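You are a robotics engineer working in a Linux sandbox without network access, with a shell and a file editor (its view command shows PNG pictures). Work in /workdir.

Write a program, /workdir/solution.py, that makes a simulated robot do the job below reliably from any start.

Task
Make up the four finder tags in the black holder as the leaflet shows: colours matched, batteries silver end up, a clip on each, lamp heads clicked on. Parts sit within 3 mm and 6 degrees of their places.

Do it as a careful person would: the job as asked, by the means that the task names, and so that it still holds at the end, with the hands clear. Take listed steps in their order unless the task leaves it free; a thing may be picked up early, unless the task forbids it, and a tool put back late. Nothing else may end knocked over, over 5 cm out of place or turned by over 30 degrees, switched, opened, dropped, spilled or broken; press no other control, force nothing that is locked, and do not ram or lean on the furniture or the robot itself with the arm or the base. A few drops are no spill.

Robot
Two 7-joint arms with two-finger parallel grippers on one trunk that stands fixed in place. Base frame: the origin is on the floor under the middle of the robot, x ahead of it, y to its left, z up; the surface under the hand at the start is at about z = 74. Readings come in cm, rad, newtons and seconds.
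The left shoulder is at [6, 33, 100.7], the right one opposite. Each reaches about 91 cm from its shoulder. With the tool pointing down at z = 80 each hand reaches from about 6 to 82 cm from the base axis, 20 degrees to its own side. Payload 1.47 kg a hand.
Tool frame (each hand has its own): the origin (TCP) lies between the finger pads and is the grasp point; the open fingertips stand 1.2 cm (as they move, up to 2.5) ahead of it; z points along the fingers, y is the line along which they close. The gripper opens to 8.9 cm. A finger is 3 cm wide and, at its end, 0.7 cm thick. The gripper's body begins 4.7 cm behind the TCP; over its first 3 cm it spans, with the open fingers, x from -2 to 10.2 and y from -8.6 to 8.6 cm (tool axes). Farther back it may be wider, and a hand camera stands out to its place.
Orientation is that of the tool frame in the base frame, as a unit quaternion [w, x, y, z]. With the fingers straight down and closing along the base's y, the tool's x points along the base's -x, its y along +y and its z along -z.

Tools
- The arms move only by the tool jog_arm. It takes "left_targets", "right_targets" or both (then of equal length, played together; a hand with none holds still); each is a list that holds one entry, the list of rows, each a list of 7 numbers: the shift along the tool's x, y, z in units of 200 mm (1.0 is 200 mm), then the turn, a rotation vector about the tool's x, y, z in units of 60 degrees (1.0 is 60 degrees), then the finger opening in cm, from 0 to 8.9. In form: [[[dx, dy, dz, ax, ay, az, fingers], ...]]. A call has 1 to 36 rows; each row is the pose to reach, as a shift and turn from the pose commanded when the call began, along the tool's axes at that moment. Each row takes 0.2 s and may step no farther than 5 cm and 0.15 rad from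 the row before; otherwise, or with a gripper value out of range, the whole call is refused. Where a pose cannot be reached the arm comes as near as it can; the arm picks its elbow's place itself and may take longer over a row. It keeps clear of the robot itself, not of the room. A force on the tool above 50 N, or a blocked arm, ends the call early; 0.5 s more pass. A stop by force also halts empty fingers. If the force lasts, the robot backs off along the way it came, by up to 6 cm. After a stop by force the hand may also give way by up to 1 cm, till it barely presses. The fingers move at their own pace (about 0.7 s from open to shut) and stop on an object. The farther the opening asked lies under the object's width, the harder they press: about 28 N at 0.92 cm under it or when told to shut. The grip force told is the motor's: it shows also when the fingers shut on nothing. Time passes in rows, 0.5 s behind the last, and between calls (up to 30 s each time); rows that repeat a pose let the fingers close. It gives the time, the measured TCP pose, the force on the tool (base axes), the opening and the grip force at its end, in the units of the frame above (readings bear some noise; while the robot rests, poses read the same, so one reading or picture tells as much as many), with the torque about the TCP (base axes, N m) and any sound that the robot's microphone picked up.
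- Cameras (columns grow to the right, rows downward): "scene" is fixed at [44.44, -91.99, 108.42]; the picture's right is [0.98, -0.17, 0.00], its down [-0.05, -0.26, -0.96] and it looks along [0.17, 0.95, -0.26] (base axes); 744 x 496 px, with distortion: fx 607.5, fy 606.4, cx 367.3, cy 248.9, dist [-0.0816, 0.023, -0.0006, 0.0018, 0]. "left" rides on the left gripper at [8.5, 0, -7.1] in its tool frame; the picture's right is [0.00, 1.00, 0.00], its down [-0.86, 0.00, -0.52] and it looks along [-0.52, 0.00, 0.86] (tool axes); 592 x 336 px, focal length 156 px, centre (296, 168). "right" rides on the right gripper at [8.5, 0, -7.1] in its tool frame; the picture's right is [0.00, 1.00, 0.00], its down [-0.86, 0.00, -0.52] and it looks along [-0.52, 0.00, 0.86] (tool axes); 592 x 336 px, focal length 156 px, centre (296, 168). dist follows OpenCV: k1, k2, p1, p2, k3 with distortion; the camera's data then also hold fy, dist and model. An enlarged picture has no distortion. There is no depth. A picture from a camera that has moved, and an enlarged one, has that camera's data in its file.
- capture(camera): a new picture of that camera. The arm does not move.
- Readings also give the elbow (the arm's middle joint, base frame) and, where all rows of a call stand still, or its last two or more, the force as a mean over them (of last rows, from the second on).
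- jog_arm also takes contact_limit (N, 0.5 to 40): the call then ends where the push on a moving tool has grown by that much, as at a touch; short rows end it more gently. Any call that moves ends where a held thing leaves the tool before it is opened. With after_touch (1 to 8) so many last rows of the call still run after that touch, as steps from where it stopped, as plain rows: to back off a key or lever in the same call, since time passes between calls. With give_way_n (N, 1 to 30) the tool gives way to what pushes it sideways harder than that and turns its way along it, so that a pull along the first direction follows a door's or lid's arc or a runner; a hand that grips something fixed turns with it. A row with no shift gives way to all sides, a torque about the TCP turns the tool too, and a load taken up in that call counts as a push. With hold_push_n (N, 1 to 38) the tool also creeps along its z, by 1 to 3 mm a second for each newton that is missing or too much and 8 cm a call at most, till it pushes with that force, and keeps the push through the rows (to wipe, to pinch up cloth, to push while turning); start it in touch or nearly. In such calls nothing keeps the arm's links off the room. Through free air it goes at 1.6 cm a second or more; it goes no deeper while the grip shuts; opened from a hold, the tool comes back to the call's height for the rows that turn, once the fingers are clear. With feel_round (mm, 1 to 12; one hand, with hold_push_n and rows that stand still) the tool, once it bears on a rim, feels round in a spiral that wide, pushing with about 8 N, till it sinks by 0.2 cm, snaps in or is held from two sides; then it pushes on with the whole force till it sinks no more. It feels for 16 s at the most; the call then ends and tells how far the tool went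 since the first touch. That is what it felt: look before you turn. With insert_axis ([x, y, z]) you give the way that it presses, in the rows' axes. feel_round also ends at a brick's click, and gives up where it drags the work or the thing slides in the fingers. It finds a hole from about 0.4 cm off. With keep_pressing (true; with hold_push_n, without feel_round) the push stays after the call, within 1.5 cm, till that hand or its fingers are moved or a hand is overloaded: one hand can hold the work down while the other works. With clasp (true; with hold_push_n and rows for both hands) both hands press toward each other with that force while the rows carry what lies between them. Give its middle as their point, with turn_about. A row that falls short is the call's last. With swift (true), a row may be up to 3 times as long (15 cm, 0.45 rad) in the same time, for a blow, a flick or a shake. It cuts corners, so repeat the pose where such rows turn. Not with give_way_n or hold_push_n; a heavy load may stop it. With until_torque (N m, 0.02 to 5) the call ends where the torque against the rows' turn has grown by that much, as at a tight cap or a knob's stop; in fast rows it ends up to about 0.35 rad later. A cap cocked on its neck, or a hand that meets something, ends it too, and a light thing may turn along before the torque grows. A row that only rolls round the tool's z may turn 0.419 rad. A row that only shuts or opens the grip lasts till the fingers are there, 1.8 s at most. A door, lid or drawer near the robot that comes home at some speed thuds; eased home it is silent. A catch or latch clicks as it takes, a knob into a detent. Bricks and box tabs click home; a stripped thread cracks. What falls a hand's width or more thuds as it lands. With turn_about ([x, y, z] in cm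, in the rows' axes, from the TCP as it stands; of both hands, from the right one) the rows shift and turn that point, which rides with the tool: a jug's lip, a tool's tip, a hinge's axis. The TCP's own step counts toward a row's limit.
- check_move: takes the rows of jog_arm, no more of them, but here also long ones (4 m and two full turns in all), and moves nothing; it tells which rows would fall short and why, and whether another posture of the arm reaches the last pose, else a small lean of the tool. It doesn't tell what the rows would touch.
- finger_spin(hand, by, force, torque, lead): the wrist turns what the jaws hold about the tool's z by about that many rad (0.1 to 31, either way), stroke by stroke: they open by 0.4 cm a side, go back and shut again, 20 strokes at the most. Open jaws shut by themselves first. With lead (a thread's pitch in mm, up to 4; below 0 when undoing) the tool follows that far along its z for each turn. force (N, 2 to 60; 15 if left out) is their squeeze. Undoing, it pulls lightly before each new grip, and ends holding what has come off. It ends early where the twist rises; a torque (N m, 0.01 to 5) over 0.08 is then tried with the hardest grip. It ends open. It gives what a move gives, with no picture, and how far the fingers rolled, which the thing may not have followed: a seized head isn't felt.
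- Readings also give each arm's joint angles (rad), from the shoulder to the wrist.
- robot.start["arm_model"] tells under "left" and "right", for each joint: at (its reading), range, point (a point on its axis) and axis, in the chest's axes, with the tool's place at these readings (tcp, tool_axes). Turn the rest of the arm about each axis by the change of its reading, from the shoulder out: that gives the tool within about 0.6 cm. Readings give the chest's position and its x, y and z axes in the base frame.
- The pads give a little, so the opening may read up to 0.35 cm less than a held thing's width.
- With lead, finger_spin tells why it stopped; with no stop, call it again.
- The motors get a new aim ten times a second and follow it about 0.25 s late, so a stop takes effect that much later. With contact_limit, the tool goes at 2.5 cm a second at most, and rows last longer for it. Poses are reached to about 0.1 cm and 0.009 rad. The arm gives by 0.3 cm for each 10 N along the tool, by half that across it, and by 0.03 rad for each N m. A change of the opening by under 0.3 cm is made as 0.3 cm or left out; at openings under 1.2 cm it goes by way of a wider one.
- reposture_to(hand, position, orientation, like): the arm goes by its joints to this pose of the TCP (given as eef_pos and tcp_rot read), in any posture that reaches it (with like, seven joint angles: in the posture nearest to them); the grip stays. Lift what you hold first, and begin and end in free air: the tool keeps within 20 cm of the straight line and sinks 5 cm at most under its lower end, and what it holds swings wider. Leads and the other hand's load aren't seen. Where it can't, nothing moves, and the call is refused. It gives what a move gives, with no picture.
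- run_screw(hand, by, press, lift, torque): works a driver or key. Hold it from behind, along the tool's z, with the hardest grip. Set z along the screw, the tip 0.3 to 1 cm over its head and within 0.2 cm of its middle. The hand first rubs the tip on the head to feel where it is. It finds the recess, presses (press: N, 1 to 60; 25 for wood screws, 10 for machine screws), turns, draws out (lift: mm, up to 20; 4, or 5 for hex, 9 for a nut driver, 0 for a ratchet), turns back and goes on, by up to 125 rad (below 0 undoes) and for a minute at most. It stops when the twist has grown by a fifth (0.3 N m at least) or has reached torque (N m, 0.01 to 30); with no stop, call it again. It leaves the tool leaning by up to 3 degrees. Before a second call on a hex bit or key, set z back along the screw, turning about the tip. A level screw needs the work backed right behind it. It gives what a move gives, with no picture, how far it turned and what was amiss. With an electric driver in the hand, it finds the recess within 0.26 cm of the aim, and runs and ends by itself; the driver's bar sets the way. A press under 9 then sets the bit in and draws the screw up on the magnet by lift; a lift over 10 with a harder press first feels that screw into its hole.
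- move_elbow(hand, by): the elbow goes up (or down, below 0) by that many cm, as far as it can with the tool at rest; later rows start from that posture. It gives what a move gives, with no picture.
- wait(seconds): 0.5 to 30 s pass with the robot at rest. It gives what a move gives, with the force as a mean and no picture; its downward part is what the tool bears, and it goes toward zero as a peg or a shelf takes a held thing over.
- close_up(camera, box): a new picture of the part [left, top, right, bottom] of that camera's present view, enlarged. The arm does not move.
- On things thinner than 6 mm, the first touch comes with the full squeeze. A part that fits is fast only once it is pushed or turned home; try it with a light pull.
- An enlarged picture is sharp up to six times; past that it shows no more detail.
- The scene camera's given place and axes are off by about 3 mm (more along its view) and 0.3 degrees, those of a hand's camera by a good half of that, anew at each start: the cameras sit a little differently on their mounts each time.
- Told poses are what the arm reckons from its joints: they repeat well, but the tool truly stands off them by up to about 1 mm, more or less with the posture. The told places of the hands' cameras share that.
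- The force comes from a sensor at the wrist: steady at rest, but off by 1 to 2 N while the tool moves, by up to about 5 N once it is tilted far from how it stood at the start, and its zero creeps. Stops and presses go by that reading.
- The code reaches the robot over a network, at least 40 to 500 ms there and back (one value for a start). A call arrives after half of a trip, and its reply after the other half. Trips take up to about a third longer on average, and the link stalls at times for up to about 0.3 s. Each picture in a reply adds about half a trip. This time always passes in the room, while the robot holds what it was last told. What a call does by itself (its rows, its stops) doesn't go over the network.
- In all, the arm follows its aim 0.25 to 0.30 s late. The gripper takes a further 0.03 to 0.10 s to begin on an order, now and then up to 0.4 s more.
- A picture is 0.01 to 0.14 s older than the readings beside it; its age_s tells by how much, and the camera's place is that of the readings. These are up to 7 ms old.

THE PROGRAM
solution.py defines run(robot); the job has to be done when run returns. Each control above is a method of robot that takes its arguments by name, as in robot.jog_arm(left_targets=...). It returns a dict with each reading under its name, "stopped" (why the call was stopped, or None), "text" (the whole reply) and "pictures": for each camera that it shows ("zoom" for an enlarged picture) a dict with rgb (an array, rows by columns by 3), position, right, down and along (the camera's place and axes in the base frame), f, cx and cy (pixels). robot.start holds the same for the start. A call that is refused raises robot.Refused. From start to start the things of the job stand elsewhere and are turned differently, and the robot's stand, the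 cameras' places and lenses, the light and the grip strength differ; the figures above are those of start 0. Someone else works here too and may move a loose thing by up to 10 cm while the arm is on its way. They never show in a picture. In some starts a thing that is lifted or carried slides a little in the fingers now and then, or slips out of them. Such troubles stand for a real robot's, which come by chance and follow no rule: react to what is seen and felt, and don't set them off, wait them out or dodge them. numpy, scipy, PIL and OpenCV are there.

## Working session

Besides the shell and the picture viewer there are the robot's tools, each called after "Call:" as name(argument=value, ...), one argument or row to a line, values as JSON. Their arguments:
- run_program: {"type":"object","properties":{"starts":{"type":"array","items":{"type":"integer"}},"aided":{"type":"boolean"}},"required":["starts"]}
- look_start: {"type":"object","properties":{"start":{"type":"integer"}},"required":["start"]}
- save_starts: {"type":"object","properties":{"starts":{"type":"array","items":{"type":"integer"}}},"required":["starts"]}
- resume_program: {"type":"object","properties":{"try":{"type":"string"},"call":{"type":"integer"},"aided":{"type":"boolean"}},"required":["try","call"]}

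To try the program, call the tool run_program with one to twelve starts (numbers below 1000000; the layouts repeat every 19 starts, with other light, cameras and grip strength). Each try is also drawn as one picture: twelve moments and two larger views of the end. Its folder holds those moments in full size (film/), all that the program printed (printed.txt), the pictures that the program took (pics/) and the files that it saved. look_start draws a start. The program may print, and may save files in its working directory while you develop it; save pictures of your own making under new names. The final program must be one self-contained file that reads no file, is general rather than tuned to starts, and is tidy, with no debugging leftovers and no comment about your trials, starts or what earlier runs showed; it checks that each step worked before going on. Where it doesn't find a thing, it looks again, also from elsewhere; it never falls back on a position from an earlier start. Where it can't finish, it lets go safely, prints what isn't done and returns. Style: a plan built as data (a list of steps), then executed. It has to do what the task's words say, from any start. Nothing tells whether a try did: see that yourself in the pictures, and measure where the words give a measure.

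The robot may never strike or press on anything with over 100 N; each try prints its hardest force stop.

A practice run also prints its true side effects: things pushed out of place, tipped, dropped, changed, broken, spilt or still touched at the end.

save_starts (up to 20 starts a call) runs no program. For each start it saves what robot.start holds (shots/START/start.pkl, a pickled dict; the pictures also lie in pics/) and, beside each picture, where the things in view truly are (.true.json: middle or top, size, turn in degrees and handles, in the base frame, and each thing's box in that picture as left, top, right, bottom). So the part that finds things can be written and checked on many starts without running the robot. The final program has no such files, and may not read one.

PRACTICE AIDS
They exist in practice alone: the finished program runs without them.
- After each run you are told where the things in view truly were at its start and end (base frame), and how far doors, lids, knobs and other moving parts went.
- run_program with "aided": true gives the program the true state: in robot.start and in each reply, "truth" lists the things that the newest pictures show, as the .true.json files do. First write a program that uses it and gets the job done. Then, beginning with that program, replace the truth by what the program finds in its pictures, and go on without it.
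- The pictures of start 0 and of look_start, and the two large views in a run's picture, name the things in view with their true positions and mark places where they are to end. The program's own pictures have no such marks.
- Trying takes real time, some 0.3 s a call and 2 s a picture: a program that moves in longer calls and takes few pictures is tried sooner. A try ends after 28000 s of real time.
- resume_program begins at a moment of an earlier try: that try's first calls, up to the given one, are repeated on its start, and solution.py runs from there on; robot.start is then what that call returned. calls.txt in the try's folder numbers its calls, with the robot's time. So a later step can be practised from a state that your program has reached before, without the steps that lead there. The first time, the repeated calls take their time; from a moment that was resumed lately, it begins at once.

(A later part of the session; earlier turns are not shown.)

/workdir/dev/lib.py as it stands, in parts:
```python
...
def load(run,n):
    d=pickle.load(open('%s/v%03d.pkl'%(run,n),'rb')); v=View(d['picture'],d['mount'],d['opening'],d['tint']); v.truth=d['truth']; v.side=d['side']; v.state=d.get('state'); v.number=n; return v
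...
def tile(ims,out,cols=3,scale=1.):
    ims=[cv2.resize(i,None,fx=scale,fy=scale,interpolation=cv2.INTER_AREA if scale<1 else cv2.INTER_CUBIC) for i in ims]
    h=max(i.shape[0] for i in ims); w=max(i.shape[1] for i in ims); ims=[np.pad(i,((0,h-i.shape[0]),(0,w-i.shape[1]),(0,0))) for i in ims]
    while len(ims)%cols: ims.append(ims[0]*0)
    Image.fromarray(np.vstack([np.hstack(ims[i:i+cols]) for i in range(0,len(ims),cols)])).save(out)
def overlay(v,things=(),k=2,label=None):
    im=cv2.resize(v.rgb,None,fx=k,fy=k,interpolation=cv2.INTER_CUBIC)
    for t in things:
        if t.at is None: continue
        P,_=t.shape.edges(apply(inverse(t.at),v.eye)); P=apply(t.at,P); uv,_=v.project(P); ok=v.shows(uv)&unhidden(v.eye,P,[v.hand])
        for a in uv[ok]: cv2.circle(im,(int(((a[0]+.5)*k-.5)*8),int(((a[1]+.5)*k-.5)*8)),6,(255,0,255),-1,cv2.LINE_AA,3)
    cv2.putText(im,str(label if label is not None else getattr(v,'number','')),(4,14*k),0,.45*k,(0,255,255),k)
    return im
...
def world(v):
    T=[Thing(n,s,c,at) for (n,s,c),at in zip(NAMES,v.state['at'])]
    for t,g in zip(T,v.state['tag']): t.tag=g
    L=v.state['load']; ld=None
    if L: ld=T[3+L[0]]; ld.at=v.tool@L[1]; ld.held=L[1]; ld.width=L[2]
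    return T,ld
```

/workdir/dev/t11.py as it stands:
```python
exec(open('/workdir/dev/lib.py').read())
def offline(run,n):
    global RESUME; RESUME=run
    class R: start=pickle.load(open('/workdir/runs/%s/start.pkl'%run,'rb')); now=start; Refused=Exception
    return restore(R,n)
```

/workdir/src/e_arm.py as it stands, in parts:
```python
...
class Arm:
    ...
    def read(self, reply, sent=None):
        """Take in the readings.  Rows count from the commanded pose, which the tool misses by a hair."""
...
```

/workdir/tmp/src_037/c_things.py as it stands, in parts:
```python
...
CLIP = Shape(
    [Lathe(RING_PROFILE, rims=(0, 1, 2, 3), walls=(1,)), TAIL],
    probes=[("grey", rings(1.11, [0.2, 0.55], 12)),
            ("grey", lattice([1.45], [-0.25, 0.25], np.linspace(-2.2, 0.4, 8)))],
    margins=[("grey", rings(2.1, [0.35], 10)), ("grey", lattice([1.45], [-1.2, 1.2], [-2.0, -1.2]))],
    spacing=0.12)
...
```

View /workdir/tmp/show.png

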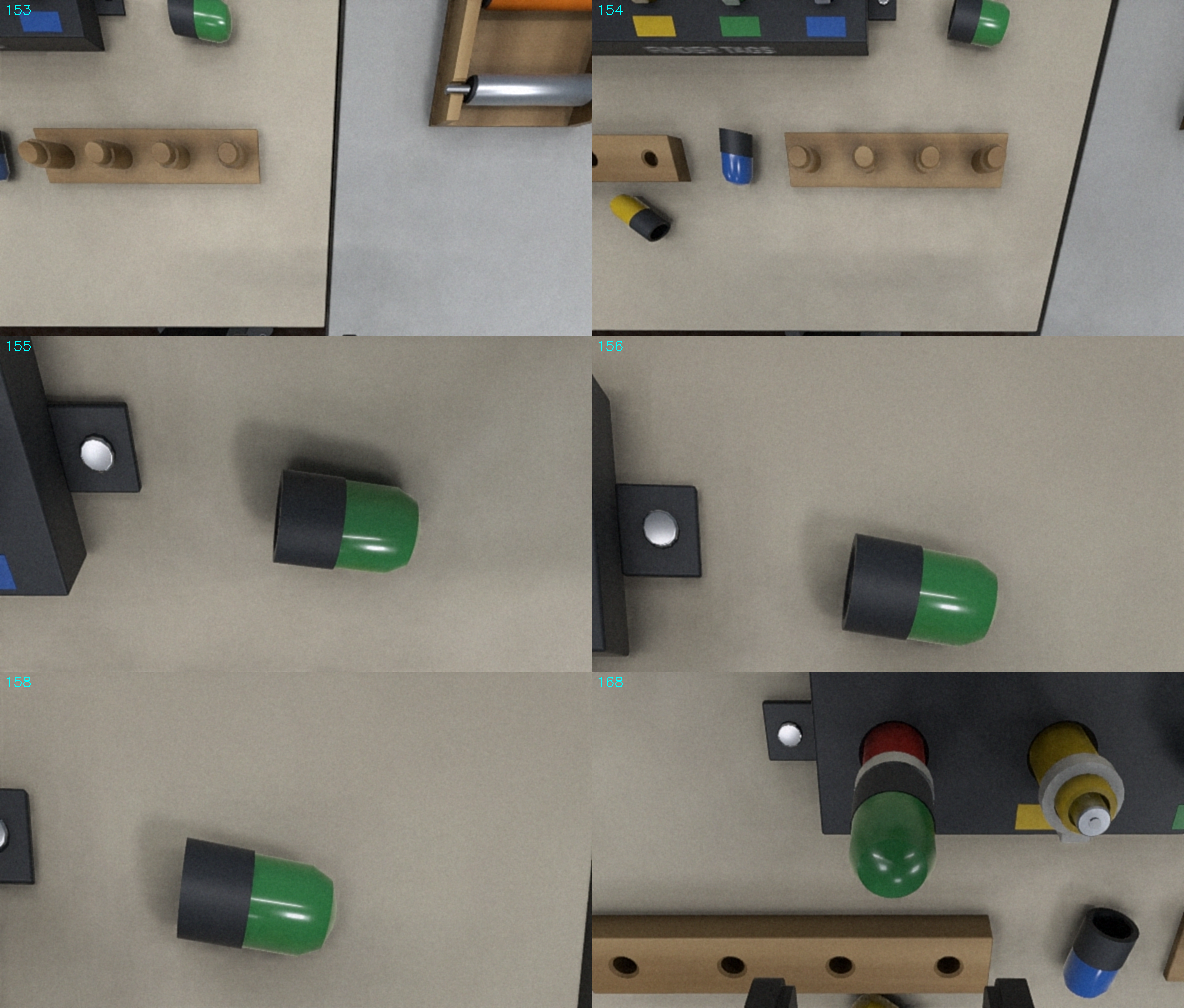

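```bash
cd /workdir; cat src/d_vision.py
```

```text
# ---------------------------------------------------------------- pictures

PAINTS = ("table", "grey", "dark", "wood") + COLOURS
HUES = {"wood": (0.14, -0.15), "red": (0.82, 0.05), "yellow": (0.11, -0.9), "green": (-0.62, -0.33),
        "blue": (-0.4, 0.6)}
LOOKALIKES = {"grey": {"dark": 0.5}, "dark": {"grey": 0.3}, "silver": {"grey": 1, "dark": 0.6, "table": -0.2}}
USUAL_TINT = np.array([0.03, -0.11])
Fit = namedtuple("Fit", "at support count")


def log_colours(rgb, blur):
    """Red over green, blue over green and brightness, all as logarithms."""
    logs = np.log(cv2.GaussianBlur(rgb.astype(np.float32), (0, 0), blur) + 8)
    return logs[..., 0] - logs[..., 1], logs[..., 2] - logs[..., 1], logs.mean(axis=2)


def paint_values(paint, other):
    """What each paint in a picture says for this one, allowing for shade, sheen and mirroring."""
    values = {"table": -1, paint: 1, **LOOKALIKES.get(paint, {})}
    return np.array([values.get(name, other) for name in PAINTS], np.float32)


def disc(radius, cell):
    return cv2.getStructuringElement(cv2.MORPH_ELLIPSE, (2 * int(round(radius / cell)) + 1,) * 2)


def in_the_way(eye, middle, radius, things):
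    """The things that may hide something from an eye."""
    distance = np.linalg.norm(middle - eye)
    line = (middle - eye) / distance
    offsets = [thing.middle - eye for thing in things]
    return [thing for thing, offset in zip(things, offsets)
            if np.linalg.norm(offset - np.clip(offset @ line, 0, distance) * line) < radius + thing.shape.radius]


def unhidden(eye, points, things):
    distance = np.linalg.norm(points - eye, axis=1)
    rays = (points - eye) / distance[:, None]
    seen = np.ones(len(points), bool)
    for thing in things:
        seen &= thing.shape.hit(apply(inverse(thing.at), eye), rays @ thing.at[:3, :3]) > distance - 0.15
    return seen


class View:
    """A picture from a hand's camera, with the poses of the camera and the tool."""

    def __init__(self, picture, mount, opening, tint):
        axes = np.column_stack([picture[name] for name in ("right", "down", "along")])
        self.tool = pose(picture["position"], Rotation.from_matrix(axes).as_matrix()) @ inverse(MOUNT)
        self.camera = self.tool @ mount
        self.eye = self.camera[:3, 3]
        self.rgb, self.focal = picture["rgb"], picture["f"]
        self.centre = np.array([picture["cx"], picture["cy"]]) - 0.5
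        self.size = np.array(self.rgb.shape[1::-1])
        self.opening, self.tint = opening, tint
        self.hand = Thing("hand", hand_shape(round(opening, 1)), at=self.tool)
        self.layers = {}

    def project(self, points):
        local = (np.asarray(points) - self.eye) @ self.camera[:3, :3]
        depth = np.maximum(local[..., 2:], 0.3)
        return local[..., :2] / depth * self.focal + self.centre, depth[..., 0]

    def shows(self, pixels, border=3):
        return np.all((pixels > border) & (pixels < self.size - 1 - border), axis=-1)

    def scale(self, point):
        """Pixels to the cm at a point."""
        return self.focal / float(self.project(point)[1])

    def cover(self, thing, grow=0):
        """The pixels that a thing covers."""
        mask = np.zeros(self.rgb.shape[:2], np.uint8)
        for solid in thing.shape.solids:
            pixels, depth = self.project(apply(thing.at, solid.corners()))
            if depth.min() > 0.3:
                cv2.fillConvexPoly(mask, cv2.convexHull(np.round(pixels).astype(np.int32)), 1)
        return cv2.dilate(mask, np.ones((2 * grow + 1,) * 2, np.uint8)) > 0

    def blind(self):
        return self.cover(self.hand, grow=2)

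    def tint_at(self, points):
        """The commonest bright colour at these points of the table."""
        pixels = self.project(points)[0]
        x, y = pixels[self.shows(pixels)].astype(int).T
        red, blue, level = (layer[y, x] for layer in log_colours(self.rgb, 2.0))
        colours = np.column_stack([red, blue])[level > np.log(80)]
        tint = np.median(colours, axis=0) if len(colours) else USUAL_TINT
        for radius in (0.1, 0.06, 0.04):
            near = colours[np.linalg.norm(colours - tint, axis=1) < radius]
            tint = np.median(near, axis=0) if len(near) else tint
        return tint

    def paints(self):
        """The paint of each pixel, as an index into PAINTS."""
        red, blue, level = log_colours(self.rgb, 0.6 + self.focal / 700)
        red, blue = red - self.tint[0], blue - self.tint[1]
        bare = level[(np.hypot(red, blue) < 0.04) & (level > np.log(70))]
        shade = level - (np.percentile(bare, 70) if len(bare) > 2000 else np.log(150))
        paints = np.where(blue - 0.4 * red > 0.045, PAINTS.index("grey"), PAINTS.index("table"))
        paints[shade < np.where(paints == PAINTS.index("grey"), -0.55, -0.9)] = PAINTS.index("dark")
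        best = np.zeros_like(red)
        for name, hue in HUES.items():
            strength = np.hypot(*hue)
            along = (red * hue[0] + blue * hue[1]) / strength
            match = along / (np.hypot(red, blue) + 1e-6)
            found = (along > 0.5 * strength) & (match > 0.85) & (match > best)
            if name == "wood":
                found &= shade > -1.1
            paints[found], best[found] = PAINTS.index(name), match[found]
        return paints.astype(np.uint8)

    def evidence(self, paint, known=()):
        """For each pixel: 1 where it has this paint, -1 on the bare table, near 0 on other things."""
        image = paint_values(paint, -0.25)[self.paints]
        for thing in known:
            own = [paint_values(thing.paint(name), 0).argmax() for name, _ in thing.shape.probes]
            if np.any(paint_values(paint, 0)[own] > 0):
                grow = int(0.1 * min(self.scale(thing.middle), 100)) + 1
                image[self.cover(thing, grow) & np.isin(self.paints, own)] = -0.1
        image[self.blind] = 0
        return image

    def plan(self, image, corner, cell, counts):
        """An image laid onto a level grid that begins at a corner; rows run along y."""
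        lens = np.array([[self.focal, 0, self.centre[0]], [0, self.focal, self.centre[1]], [0, 0, 1]])
        matrix = lens @ self.camera[:3, :3].T @ np.column_stack([cell * EX, cell * EY, corner - self.eye])
        return cv2.warpPerspective(image, matrix, tuple(map(int, counts[:2])),
                                   flags=cv2.INTER_LINEAR | cv2.WARP_INVERSE_MAP)

    def layer(self, level):
        """Brightness and colour, blurred for edges of a given coarseness, and the grain of their slopes."""
        if level not in self.layers:
            r, g, b = cv2.split(cv2.GaussianBlur(self.rgb.astype(np.float32), (0, 0), 0.7 * 2 ** level))
            layer = np.dstack([(r + g + b) / 3, 1.2 * (r - g), 1.2 * (b - (r + g) / 2)])
            step = 2 ** level
            grain = np.median(np.linalg.norm(layer[::4, step:] - layer[::4, :-step], axis=2))
            self.layers[level] = layer, grain
        return self.layers[level]

    def edges_near(self, pixels, normals, doubt):
        """Offsets along the normals at which edges lie, and how clear each one is (0 to 1)."""
        level = int(np.clip(np.log2(doubt / 2.5), 0, 2))
        layer, grain = self.layer(level)
        step = 0.5 * 2 ** level
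        count = int(2.5 * doubt / step) + 5
        offsets = np.arange(-count, count + 1) * step
        profile = 0
        for aside in (-3, 0, 3):
            spots = pixels[:, None] + offsets[:, None] * normals[:, None] \
                + aside * step * (normals[:, ::-1] * (1, -1))[:, None]
            profile = profile + cv2.remap(layer, spots.astype(np.float32), None, cv2.INTER_CUBIC,
                                          borderMode=cv2.BORDER_REPLICATE) / 3
        slope = np.linalg.norm(profile[:, 2:] - profile[:, :-2], axis=2)
        a, b, c = slope[:, :-2], slope[:, 1:-1], slope[:, 2:]
        clear = np.clip((b - 1.5 * grain) / (3 * grain + 4), 0, 1) * ((b > a) & (b >= c))
        return offsets[2:-2] + np.clip(0.5 * (a - c) / np.minimum(a - 2 * b + c, -1e-6), -1, 1) * step, clear


# ---------------------------------------------------------------- fitting a shape to edges

def edge_equations(view, shape, at, base, pivot, hiders, doubt):
    """How the shape's edges move in a picture with its pose, and where edges lie near them."""
    placed = base @ at
    points, directions = shape.edges(apply(inverse(placed), view.eye))
    points, directions = apply(placed, points), directions @ placed[:3, :3].T
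    pixels, depth = view.project(points)
    seen = view.shows(pixels) & unhidden(view.eye, points, hiders)
    if seen.sum() < 4:
        return None
    points, directions, pixels, depth = points[seen], directions[seen], pixels[seen], depth[seen]
    along = view.project(points + 0.01 * directions)[0] - pixels
    normals = unit(along[:, ::-1] * (1, -1))
    outward = np.sum(normals * (pixels - view.centre), axis=1) / view.focal
    slope = np.column_stack([normals, -outward]) * (view.focal / depth)[:, None]
    pull = slope @ view.camera[:3, :3].T @ base[:3, :3]
    jacobian = np.hstack([pull, np.cross(apply(inverse(base), points) - pivot, pull)])
    share = np.minimum(np.linalg.norm(along, axis=1) * 100 * shape.spacing / 4, 1)
    return (jacobian, slope[:, :2], share) + view.edges_near(pixels, normals, doubt)


def fit(shapes, views, start, spread, reach, others, held=False, pivot=None):
    """Move a shape (one for each view) from start till its edges lie on those in the pictures.

    The pose is in the tool's frame if held.  spread is how far it is expected to be off start,
    along and about that frame's axes; reach is how far edges are looked for at first.
    The hand and the others may hide it; with others None nothing does.
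    """
    bases = [view.tool if held else np.eye(4) for view in views]
    middle = apply(start, shapes[0].middle)
    pivot = middle if pivot is None else pivot
    hiders = [[] if others is None else
              in_the_way(view.eye, apply(base, middle), shapes[0].radius + reach, others) + [view.hand]
              for view, base in zip(views, bases)]
    scales = [view.scale(apply(base, middle)) for view, base in zip(views, bases)]
    slack = 0.04 if len(views) > 1 and not held else 1e-4
    prior = 1 / np.r_[spread, np.full(2 * len(views), slack)] ** 2
    state, at, support, count = np.zeros(len(prior)), start, 0.0, 0.0
    rounds = int(np.log(max(reach * max(scales) / 1.2, 1)) / np.log(1.6)) + 3
    for k in range(rounds):
        blocks = []
        for i, view in enumerate(views):
            doubt = max(reach * scales[i] / 1.6 ** k, 1.2)
            found = edge_equations(view, shapes[i], at, bases[i], pivot + state[:3], hiders[i], doubt)
            if found:
                jacobian = np.zeros((len(found[0]), len(state)))
                jacobian[:, :6], jacobian[:, 6 + 2 * i:8 + 2 * i] = found[:2]
                blocks.append((jacobian, doubt) + found[2:])
        if not blocks:
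            return Fit(start, 0.0, 0.0)
        linear = np.r_[state[:6], np.zeros(len(state) - 6)]
        for _ in range(4):
            normal, right, support, count = np.diag(prior), -prior * linear, 0.0, 0.0
            for jacobian, doubt, share, offsets, clear in blocks:
                misses = offsets - (jacobian @ (state - linear))[:, None]
                votes = clear * np.exp(-0.5 * (misses / doubt) ** 2)
                best = np.arange(len(votes)), votes.argmax(axis=1)
                weight = share * votes[best] / (1 + (misses[best] / (0.6 * doubt)) ** 2) / doubt ** 2
                normal = normal + jacobian.T @ (jacobian * weight[:, None])
                right = right + jacobian.T @ (weight * offsets[best])
                support, count = support + share @ votes[best], count + share.sum()
            state = linear + np.linalg.solve(normal, right)
        at = shifted(turned_about(start, pivot, state[3:6]), state[:3])
    return Fit(at, support / count, count)


# ---------------------------------------------------------------- searching for a thing

ON_TABLE = (1, 1, 0.08, 0.02, 0.02, 0.5)
ANYHOW = (1, 1, 0.6, 0.4, 0.4, 0.5)
IN_FINGERS = (0.12, 0.05, 0.12, 0.03, 0.05, 0.04)
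SLID = (0.4, 0.05, 0.4, 0.06, 0.2, 0.06)
CLEAR_FIT, FAIR_FIT = 0.75, 0.55
FEW_EDGES = 40


def paint_volume(views, paint, known, corner, cell, counts, ground):
    """The mean evidence for a paint over the views, on a grid (z, y, x); only the table's top counts."""
    total, weight = np.zeros((2, *counts[::-1]), np.float32)
    for view in views:
        image = np.dstack([view.evidence(paint, known), ~view.blind]).astype(np.float32)
        for k in range(counts[2]):
            evidence, seen = cv2.split(view.plan(image, corner + k * cell * EZ, cell, counts))
            total[k] += evidence
            weight[k] += seen
    if ground:
        grid = corner[:2] + cell * np.dstack(np.meshgrid(np.arange(counts[0]), np.arange(counts[1])))
        total[:, ~ground.top[ground.cells(grid)]] = -0.25
    return total / np.maximum(weight, min(len(views), 1.4))


def candidates(thing, views, rests, low, high, cell, known, peaks=1, ground=None):
    """Poses at which the thing's paints fit best: rests, shifted by anything from low to high."""
    shape = thing.shape
    groups = [(thing.paint(name), points, False) for name, points in shape.probes] \
        + [(thing.paint(name), points, True) for name, points in shape.margins]
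    cells = [np.round(np.array([apply(rest, points) for rest in rests]) / cell).astype(int) for _, points, _ in groups]
    first = np.min([c.min(axis=(0, 1)) for c in cells], axis=0)
    last = np.max([c.max(axis=(0, 1)) for c in cells], axis=0)
    span = np.round((high - low) / cell).astype(int) + 1
    volumes = {paint: paint_volume(views, paint, known, low + first * cell, cell, span + last - first, ground)
               for paint in {group[0] for group in groups}}
    inner, outer = (sum(len(points) for _, points, flag in groups if flag == margin) for margin in (False, True))
    windows = [np.lib.stride_tricks.sliding_window_view(
        np.maximum(volumes[paint], 0) * (-0.7 / outer) if margin else volumes[paint] / inner, span[::-1])
        for paint, _, margin in groups]
    found = []
    for i, rest in enumerate(rests):
        scores = sum(window[tuple((c[i] - first).T[::-1])].sum(axis=0) for window, c in zip(windows, cells))
        for _ in range(peaks):
            z, y, x = np.unravel_index(scores.argmax(), scores.shape)
            if scores[z, y, x] < 0.05:
                break
            found.append((float(scores[z, y, x]), shifted(rest, low + cell * np.array([x, y, z]))))
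            clear = int(2.5 / cell)
            scores[:, max(y - clear, 0):y + clear, max(x - clear, 0):x + clear] = -1
    return sorted(found, key=lambda item: -item[0])


def agreement(thing, at, views, known):
    """How well the paints in the pictures fit the thing at a pose (up to 1), and at how many points.

    Pale parts mirror the table, so its paint speaks for them where the table itself can't show.
    """
    inside, outside = [], [0.0]
    itself = Thing(thing.name, thing.shape, at=at)
    for view in views:
        far = itself.middle + 25 * unit(itself.middle - view.eye)
        hiders = in_the_way(view.eye, far, thing.shape.radius + 3, known) + [view.hand]
        for groups, values in ((thing.shape.probes, inside), (thing.shape.margins, outside)):
            for name, points in groups:
                points = apply(at, points)
                pixels = view.project(points)[0]
                seen = view.shows(pixels) & unhidden(view.eye, points, hiders)
                x, y = np.round(pixels[seen]).astype(int).T
                paints, beyond = view.paints[y, x], points[seen] + 25 * unit(points[seen] - view.eye)
                said = paint_values(thing.paint(name), 0)[paints]
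                if values is outside:
                    said = said[unhidden(view.eye, beyond, [itself] + hiders)] == 1
                elif name in ("grey", "silver"):
                    said[(paints == PAINTS.index("table")) & ~unhidden(view.eye, beyond, hiders)] = 0.7
                values += list(said)
    return (np.sum(inside) / (len(inside) + 4) - 0.7 * np.mean(outside)), len(inside)


def shape_gap(shape, a, b):
    """Distance and angle between two poses of a shape, given its symmetry."""
    turned = angle_between(a[:3, 2], b[:3, 2]) if shape in ROUND else gap(a, b)[1]
    return np.linalg.norm(apply(a, shape.middle) - apply(b, shape.middle)), turned


def same_pose(shape, a, b, distance, angle):
    return bool(np.all(np.less(shape_gap(shape, a, b), (distance, angle))))


def judge(thing, views, start, spread, reach, known):
    """Fit a thing from start; returns the quality of the fit (0 to 1) and the pose."""
    found = fit([thing.shape] * len(views), views, start, spread, reach, known)
    paints = agreement(thing, found.at, views, known)[0]
    thing.last = (found.support, paints, found.count)  #dev
    return float(np.sqrt(found.support * found.count / (found.count + 3) * max(paints, 0))), found.at


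def best_fit(thing, views, starts, spread, reach, known):
    """The quality and the pose of the best of the fits from several starts."""
    return max((judge(thing, views, start, spread, reach, known) for start in starts), key=lambda item: item[0])


def find_tail(clip, views, at, known):
    """A clip's ring fits however it is turned, so its tail is sought all round the ring.

    Returns the quality and the pose of the fit, and whether the tail is plain to see.
    """
    sides = [np.eye(4)] if clip.tag else [np.eye(4), pose(RING_HEIGHT * EZ, turn(EX * np.pi))]
    starts = [at @ side @ pose(rotation=turn(EZ * angle * DEG)) for side in sides for angle in range(0, 360, 12)]
    fits = [fit([TAIL_ALONE] * len(views), views, start, (0.03,) * 3 + (0.06,) * 3, 0.15, known,
                pivot=apply(at, RING_HEIGHT / 2 * EZ)) for start in starts]
    evidence = np.array([found.count * (found.support - 0.45) for found in fits])
    best = evidence.argmax() if evidence.max() > max(evidence[0], 0) + 6 else 0
    note("  tail", best, evidence[0], evidence.max())  #dev
    quality, at = judge(clip, views, fits[best].at if best else at, (0.1,) * 3 + (0.03, 0.03, 0.2), 0.15, known)
    return quality, at, evidence[best] > 14


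def fit_closely(thing, view, spread, known):
    """A fit to a hair.  Rims that lie close together mislead a single fit, so it starts from all round."""
    steps = np.arange(-2, 3) * 0.11
    fits = [fit([thing.shape], [view], shifted(thing.at, shift), spread, 0.07, known)
            for shift in lattice(steps, steps, [0]) if np.linalg.norm(shift) < 0.3]
    return max(fits, key=lambda found: found.support - 0.25 * shape_gap(thing.shape, found.at, thing.at)[0])


def slides(shape, view, held, count=36):
    """The poses that a held part may have slid to between the pads, as far as blurred edges tell."""
    pivot, steps = apply(held, RING_HEIGHT / 2 * EZ if shape is CLIP else shape.middle), np.arange(-11, 12) * 0.1
    layer, grain = view.layer(2)
    slopes = np.stack(np.gradient(layer, axis=(1, 0)), axis=2) * 4
    poses, scores = [], []
    for spin, swing in itertools.product(np.arange(-30, 31, 15) if shape is CLIP else [0], range(-28, 29, 4)):
        at = turned_about(held @ pose(rotation=turn(EZ * spin * DEG)), pivot, EY * swing * DEG)
        placed = view.tool @ at
        points, directions = (column[::2] for column in shape.edges(apply(inverse(placed), view.eye)))
        points, directions = apply(placed, points), directions @ placed[:3, :3].T
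        along = view.project(points + 0.01 * directions)[0] - view.project(points)[0]
        share = np.linalg.norm(along, axis=1) * unhidden(view.eye, points, [view.hand])
        shifts = lattice(steps, [0], steps)
        pixels = view.project(points + (shifts @ view.tool[:3, :3].T)[:, None])[0]
        x, y = np.moveaxis(np.clip(pixels + 0.5, 0, view.size - 1).astype(int), 2, 0)
        across = np.einsum("spkc,pk->spc", slopes[y, x], unit(along[:, ::-1] * (1, -1)))
        clear = np.clip(np.linalg.norm(across, axis=2) / (3 * grain + 6), 0, 1)
        unlikely = 0.04 * np.linalg.norm(shifts, axis=1) + 0.001 * abs(swing)
        scores += list(clear @ share / (share.sum() + 1e-6) - unlikely)
        poses += [(at, shift) for shift in shifts]
    found = []
    for k in np.argsort(scores)[::-1][:1000]:
        at = shifted(*poses[k])
        if len(found) < count and not any(same_pose(shape, at, other, 0.25, 7 * DEG) for other in found):
            found.append(at)
    return found


def fit_held(shape, view, held, known, thorough):
    """Fit a part in the fingers; if thorough, also where it may have slid to.

    A slide needs more proof if it leaves few edges in sight, or if the part is too slim to show its distance.
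    """
    def merit(found):
        unlikely = np.dot(shape_gap(shape, found.at, held), (0.2 if shape is BATTERY else 0.05, 0.1))
        return found.support * min(found.count / (0.7 * best.count + 1), 1) - unlikely

    best = fit([shape], [view], held, IN_FINGERS, 0.2, known, held=True)
    if thorough or best.support < 0.5:
        slid = max((fit([shape], [view], start, SLID, 0.2, known, held=True) for start in slides(shape, view, held)),
                   key=merit)
        best = slid if merit(slid) > best.support + 0.04 else best
    return best


def buried(shape, at, known):
    """Whether a pose reaches deep into a board, other than down one of its holes."""
    if shape in ROUND and abs(at[2, 2]) > 0.9:
        return False
    return any(board.shape.solids[0].contains(apply(inverse(board.at) @ at, shape.points[::7]), 0.2).mean() > 0.15
               for board in known if board.shape in TOPS)


def search(thing, views, rests, low, high, cell, spread, known, tries=6):
    """The quality and the pose of a thing's best fit in a region."""
    best, tried = (0.0, None), []
    for score, at in candidates(thing, views, rests, np.array(low), np.array(high), cell, known):
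        if len(tried) == tries or score < 0.4 * best[0]:
            break
        if not (any(same_pose(thing.shape, at, other, 1.0, 1.0 / thing.shape.radius) for other in tried)
                or buried(thing.shape, at, known)):
            tried.append(at)
            result = judge(thing, views, at, spread, cell, known)
            if DEV.get("verbose"): note("     try", score, result[0], np.array(thing.last), result[1])  #dev
            if result[0] > best[0] and not buried(thing.shape, result[1], known):
                best = result
    return best


def all_rests(shape, table, step):
    return [shifted(at, table * EZ) for rest in RESTS[shape] for at in headings(shape, rest, step)]


def all_leanings(shape, table):
    """Poses in every orientation, with the lowest point on the table."""
    heights = np.linspace(-1, 1, 92)[1:-1]
    downs = [np.sqrt(1 - z * z) * heading(2.4 * k) + z * EZ for k, z in enumerate(heights)]
    if shape is not CLIP:
        downs = [(-np.sin(angle), 0, np.cos(angle)) for angle in np.arange(0, 181, 15) * DEG]
    return [shifted(at, table * EZ) for down in downs for at in headings(shape, resting(shape, down), 20 * DEG)]


def board_tops(known):
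    """Each board, the level of its top, and the known things as they count in a search on that level.

    The rack counts as unpainted, or else a dark part on it would be taken for one of its holes.
    """
    plain = [Thing(thing.name, PLAIN_RACK, at=thing.at) if thing.shape is RACK else thing for thing in known]
    return [(board, board.at[2, 3] + TOPS[board.shape], plain) for board in known if board.shape in TOPS]


def pin_down(thing, views, spot, table, known, radius=1.8):
    """The quality and pose of a part near a spot, however it lies on the table or on a board."""
    low, high = np.r_[spot[:2] - radius, 0], np.r_[spot[:2] + radius, 0]
    views = [view for view in views if view.shows(view.project(np.r_[spot[:2], table + 1.5])[0], -10)]
    if not views:
        return 0.0, None
    tops = [(level, plain) for board, level, plain in board_tops(known)
            if np.linalg.norm((board.points - spot)[:, :2], axis=1).min() < radius]
    best = 0.0, None
    for level, others in [(table, known)] + tops:
        found = search(thing, views, all_rests(thing.shape, level, 15 * DEG), low, high, 0.2, ON_TABLE, others, tries=4)
        best = max(best, found, key=lambda item: item[0])
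        if best[0] > CLEAR_FIT:
            return best
    quality, at = search(thing, views, all_leanings(thing.shape, table), low, high + 2.7 * EZ, 0.3, ANYHOW, known)
    return max(best, (quality - 0.03, at), key=lambda item: item[0])


def spots_of(thing, views, low, high, level, ground, known):
    """Places in a region where a part may lie on a level, the likeliest first."""
    spots = []
    for _, at in candidates(thing, views, all_rests(thing.shape, level, 30 * DEG),
                            np.r_[low[:2], 0], np.r_[high[:2], 0], 0.35, known, peaks=12, ground=ground):
        spot = apply(at, thing.shape.middle)
        if all(np.linalg.norm((spot - other)[:2]) > 2.2 for other in spots):
            spots.append(spot)
    return spots
```

```bash
cd /workdir; cat > /tmp/a.py <<'E'
exec(open('/workdir/dev/t11.py').read())
ims=[]
run='043_start183'
for n in (168,169,170):
    v=load('runs/'+run,n); T,ld=world(v)
    ims.append(overlay(v,[t for t in T if t.shape is CLIP],k=1))
run='043_start182'
for n in (176,188):
    v=load('runs/'+run,n)
    ims.append(overlay(v,[],k=1))
import glob
f=sorted(glob.glob('runs/043_start182/film/*'))
print(f)
ims.append(cv2.resize(np.array(Image.open(f[-1]).convert('RGB')),(592,336)))
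tile(ims,'tmp/show.png',cols=2)
E
python /tmp/a.py; tail -30 runs/043_start182/log.txt | cut -c1-200
```

```text
['runs/043_start182/film/00_0s.png', 'runs/043_start182/film/01_26s.png', 'runs/043_start182/film/02_95s.png', 'runs/043_start182/film/03_129s.png', 'runs/043_start182/film/04_201s.png', 'runs/043_start182/film/05_257s.png', 'runs/043_start182/film/06_356s.png', 'runs/043_start182/film/07_457s.png', 'runs/043_start182/film/08_640s.png', 'runs/043_start182/film/09_797s.png', 'runs/043_start182/film/10_1034s.png', 'runs/043_start182/film/11_1096s.png']
find red lamp head [26.81 -20.27 75.23] 0.303
find red lamp head [26.81 -17.82 75.23] 0.305
find red lamp head [26.81 -15.37 75.23] 0.309
find red lamp head [26.81 42.38 75.23] 0.254
find red lamp head [26.81 38.18 75.23] 0.255
find green lamp head [26.81 16.83 75.23] 0.311
find green lamp head [26.81 19.28 75.23] 0.332
find green lamp head [26.81 13.68 75.23] 0.281
find green lamp head [26.81 -20.27 75.23] 0.303
find green lamp head [26.81 -17.82 75.23] 0.305
find green lamp head [26.81 -15.37 75.23] 0.309
find green lamp head [26.81 42.38 75.23] 0.254
find green lamp head [26.81 38.18 75.23] 0.255
   #502 jog r 10  t 1061.600 [50.29, 22.03, 93.63] w 3.350 g 0.000 F [-0.2, -0.8, 0.5] q [1.11, 0.73, -0.22, 1.18, -0.16, 1.05, 1.03]  
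   view 195 f 288
   #504 jog r 5  t 1064.000 [38.59, 21.95, 95.6] w 3.350 g 0.000 F [-0.3, -0.6, 0.1] q [1.17, 0.55, -0.13, 1.35, -0.06, 1.18, 1.08]  
   view 196 f 255
   #506 rep r 0  t 1066.600 [54.65, -1.0, 100.69] w 3.350 g 0.000 F [0.1, -0.3, 0.0] q [0.6, 0.27, 0.02, 1.62, -0.09, 1.14, 0.64]  
   #507 jog r 3  t 1068.100 [54.61, -0.99, 95.76] w 3.350 g 0.000 F [-0.1, -0.4, 0.5] q [0.6, 0.3, 0.01, 1.72, -0.1, 1.01, 0.66]  
   view 197 f 257
   #509 jog r 6  t 1070.900 [38.63, -1.09, 95.82] w 3.350 g 0.100 F [-0.1, -0.7, 0.3] q [0.7, -0.1, 0.12, 2.21, -0.12, 0.94, 0.88]  
   view 198 f 258
   #511 jog r 7  t 1073.800 [38.72, -24.03, 95.91] w 3.350 g 0.000 F [-0.2, -0.4, 0.3] q [0.52, -0.56, -0.21, 2.6, -0.19, 0.97, 0.44]  
   view 199 f 259
   #513 jog r 6  t 1077.400 [54.59, -23.95, 95.92] w 3.350 g 0.100 F [-0.5, -0.4, 0.3] q [0.51, -0.01, -0.32, 2.11, -0.04, 0.9, 0.22]  
   view 200 f 258
HOPELESS no lamp head for the red tag is to be seen
  not easy 7.587 [1.1]
   #516 jog r 8  t 1096.300 [37.67, -3.99, 99.23] w 3.350 g 0.100 F [-0.1, -0.5, 0.2] q [0.64, -0.4, 0.25, 2.5, -0.53, 0.72, 1.24]  
real seconds 2262.764 cpu 456.021
```

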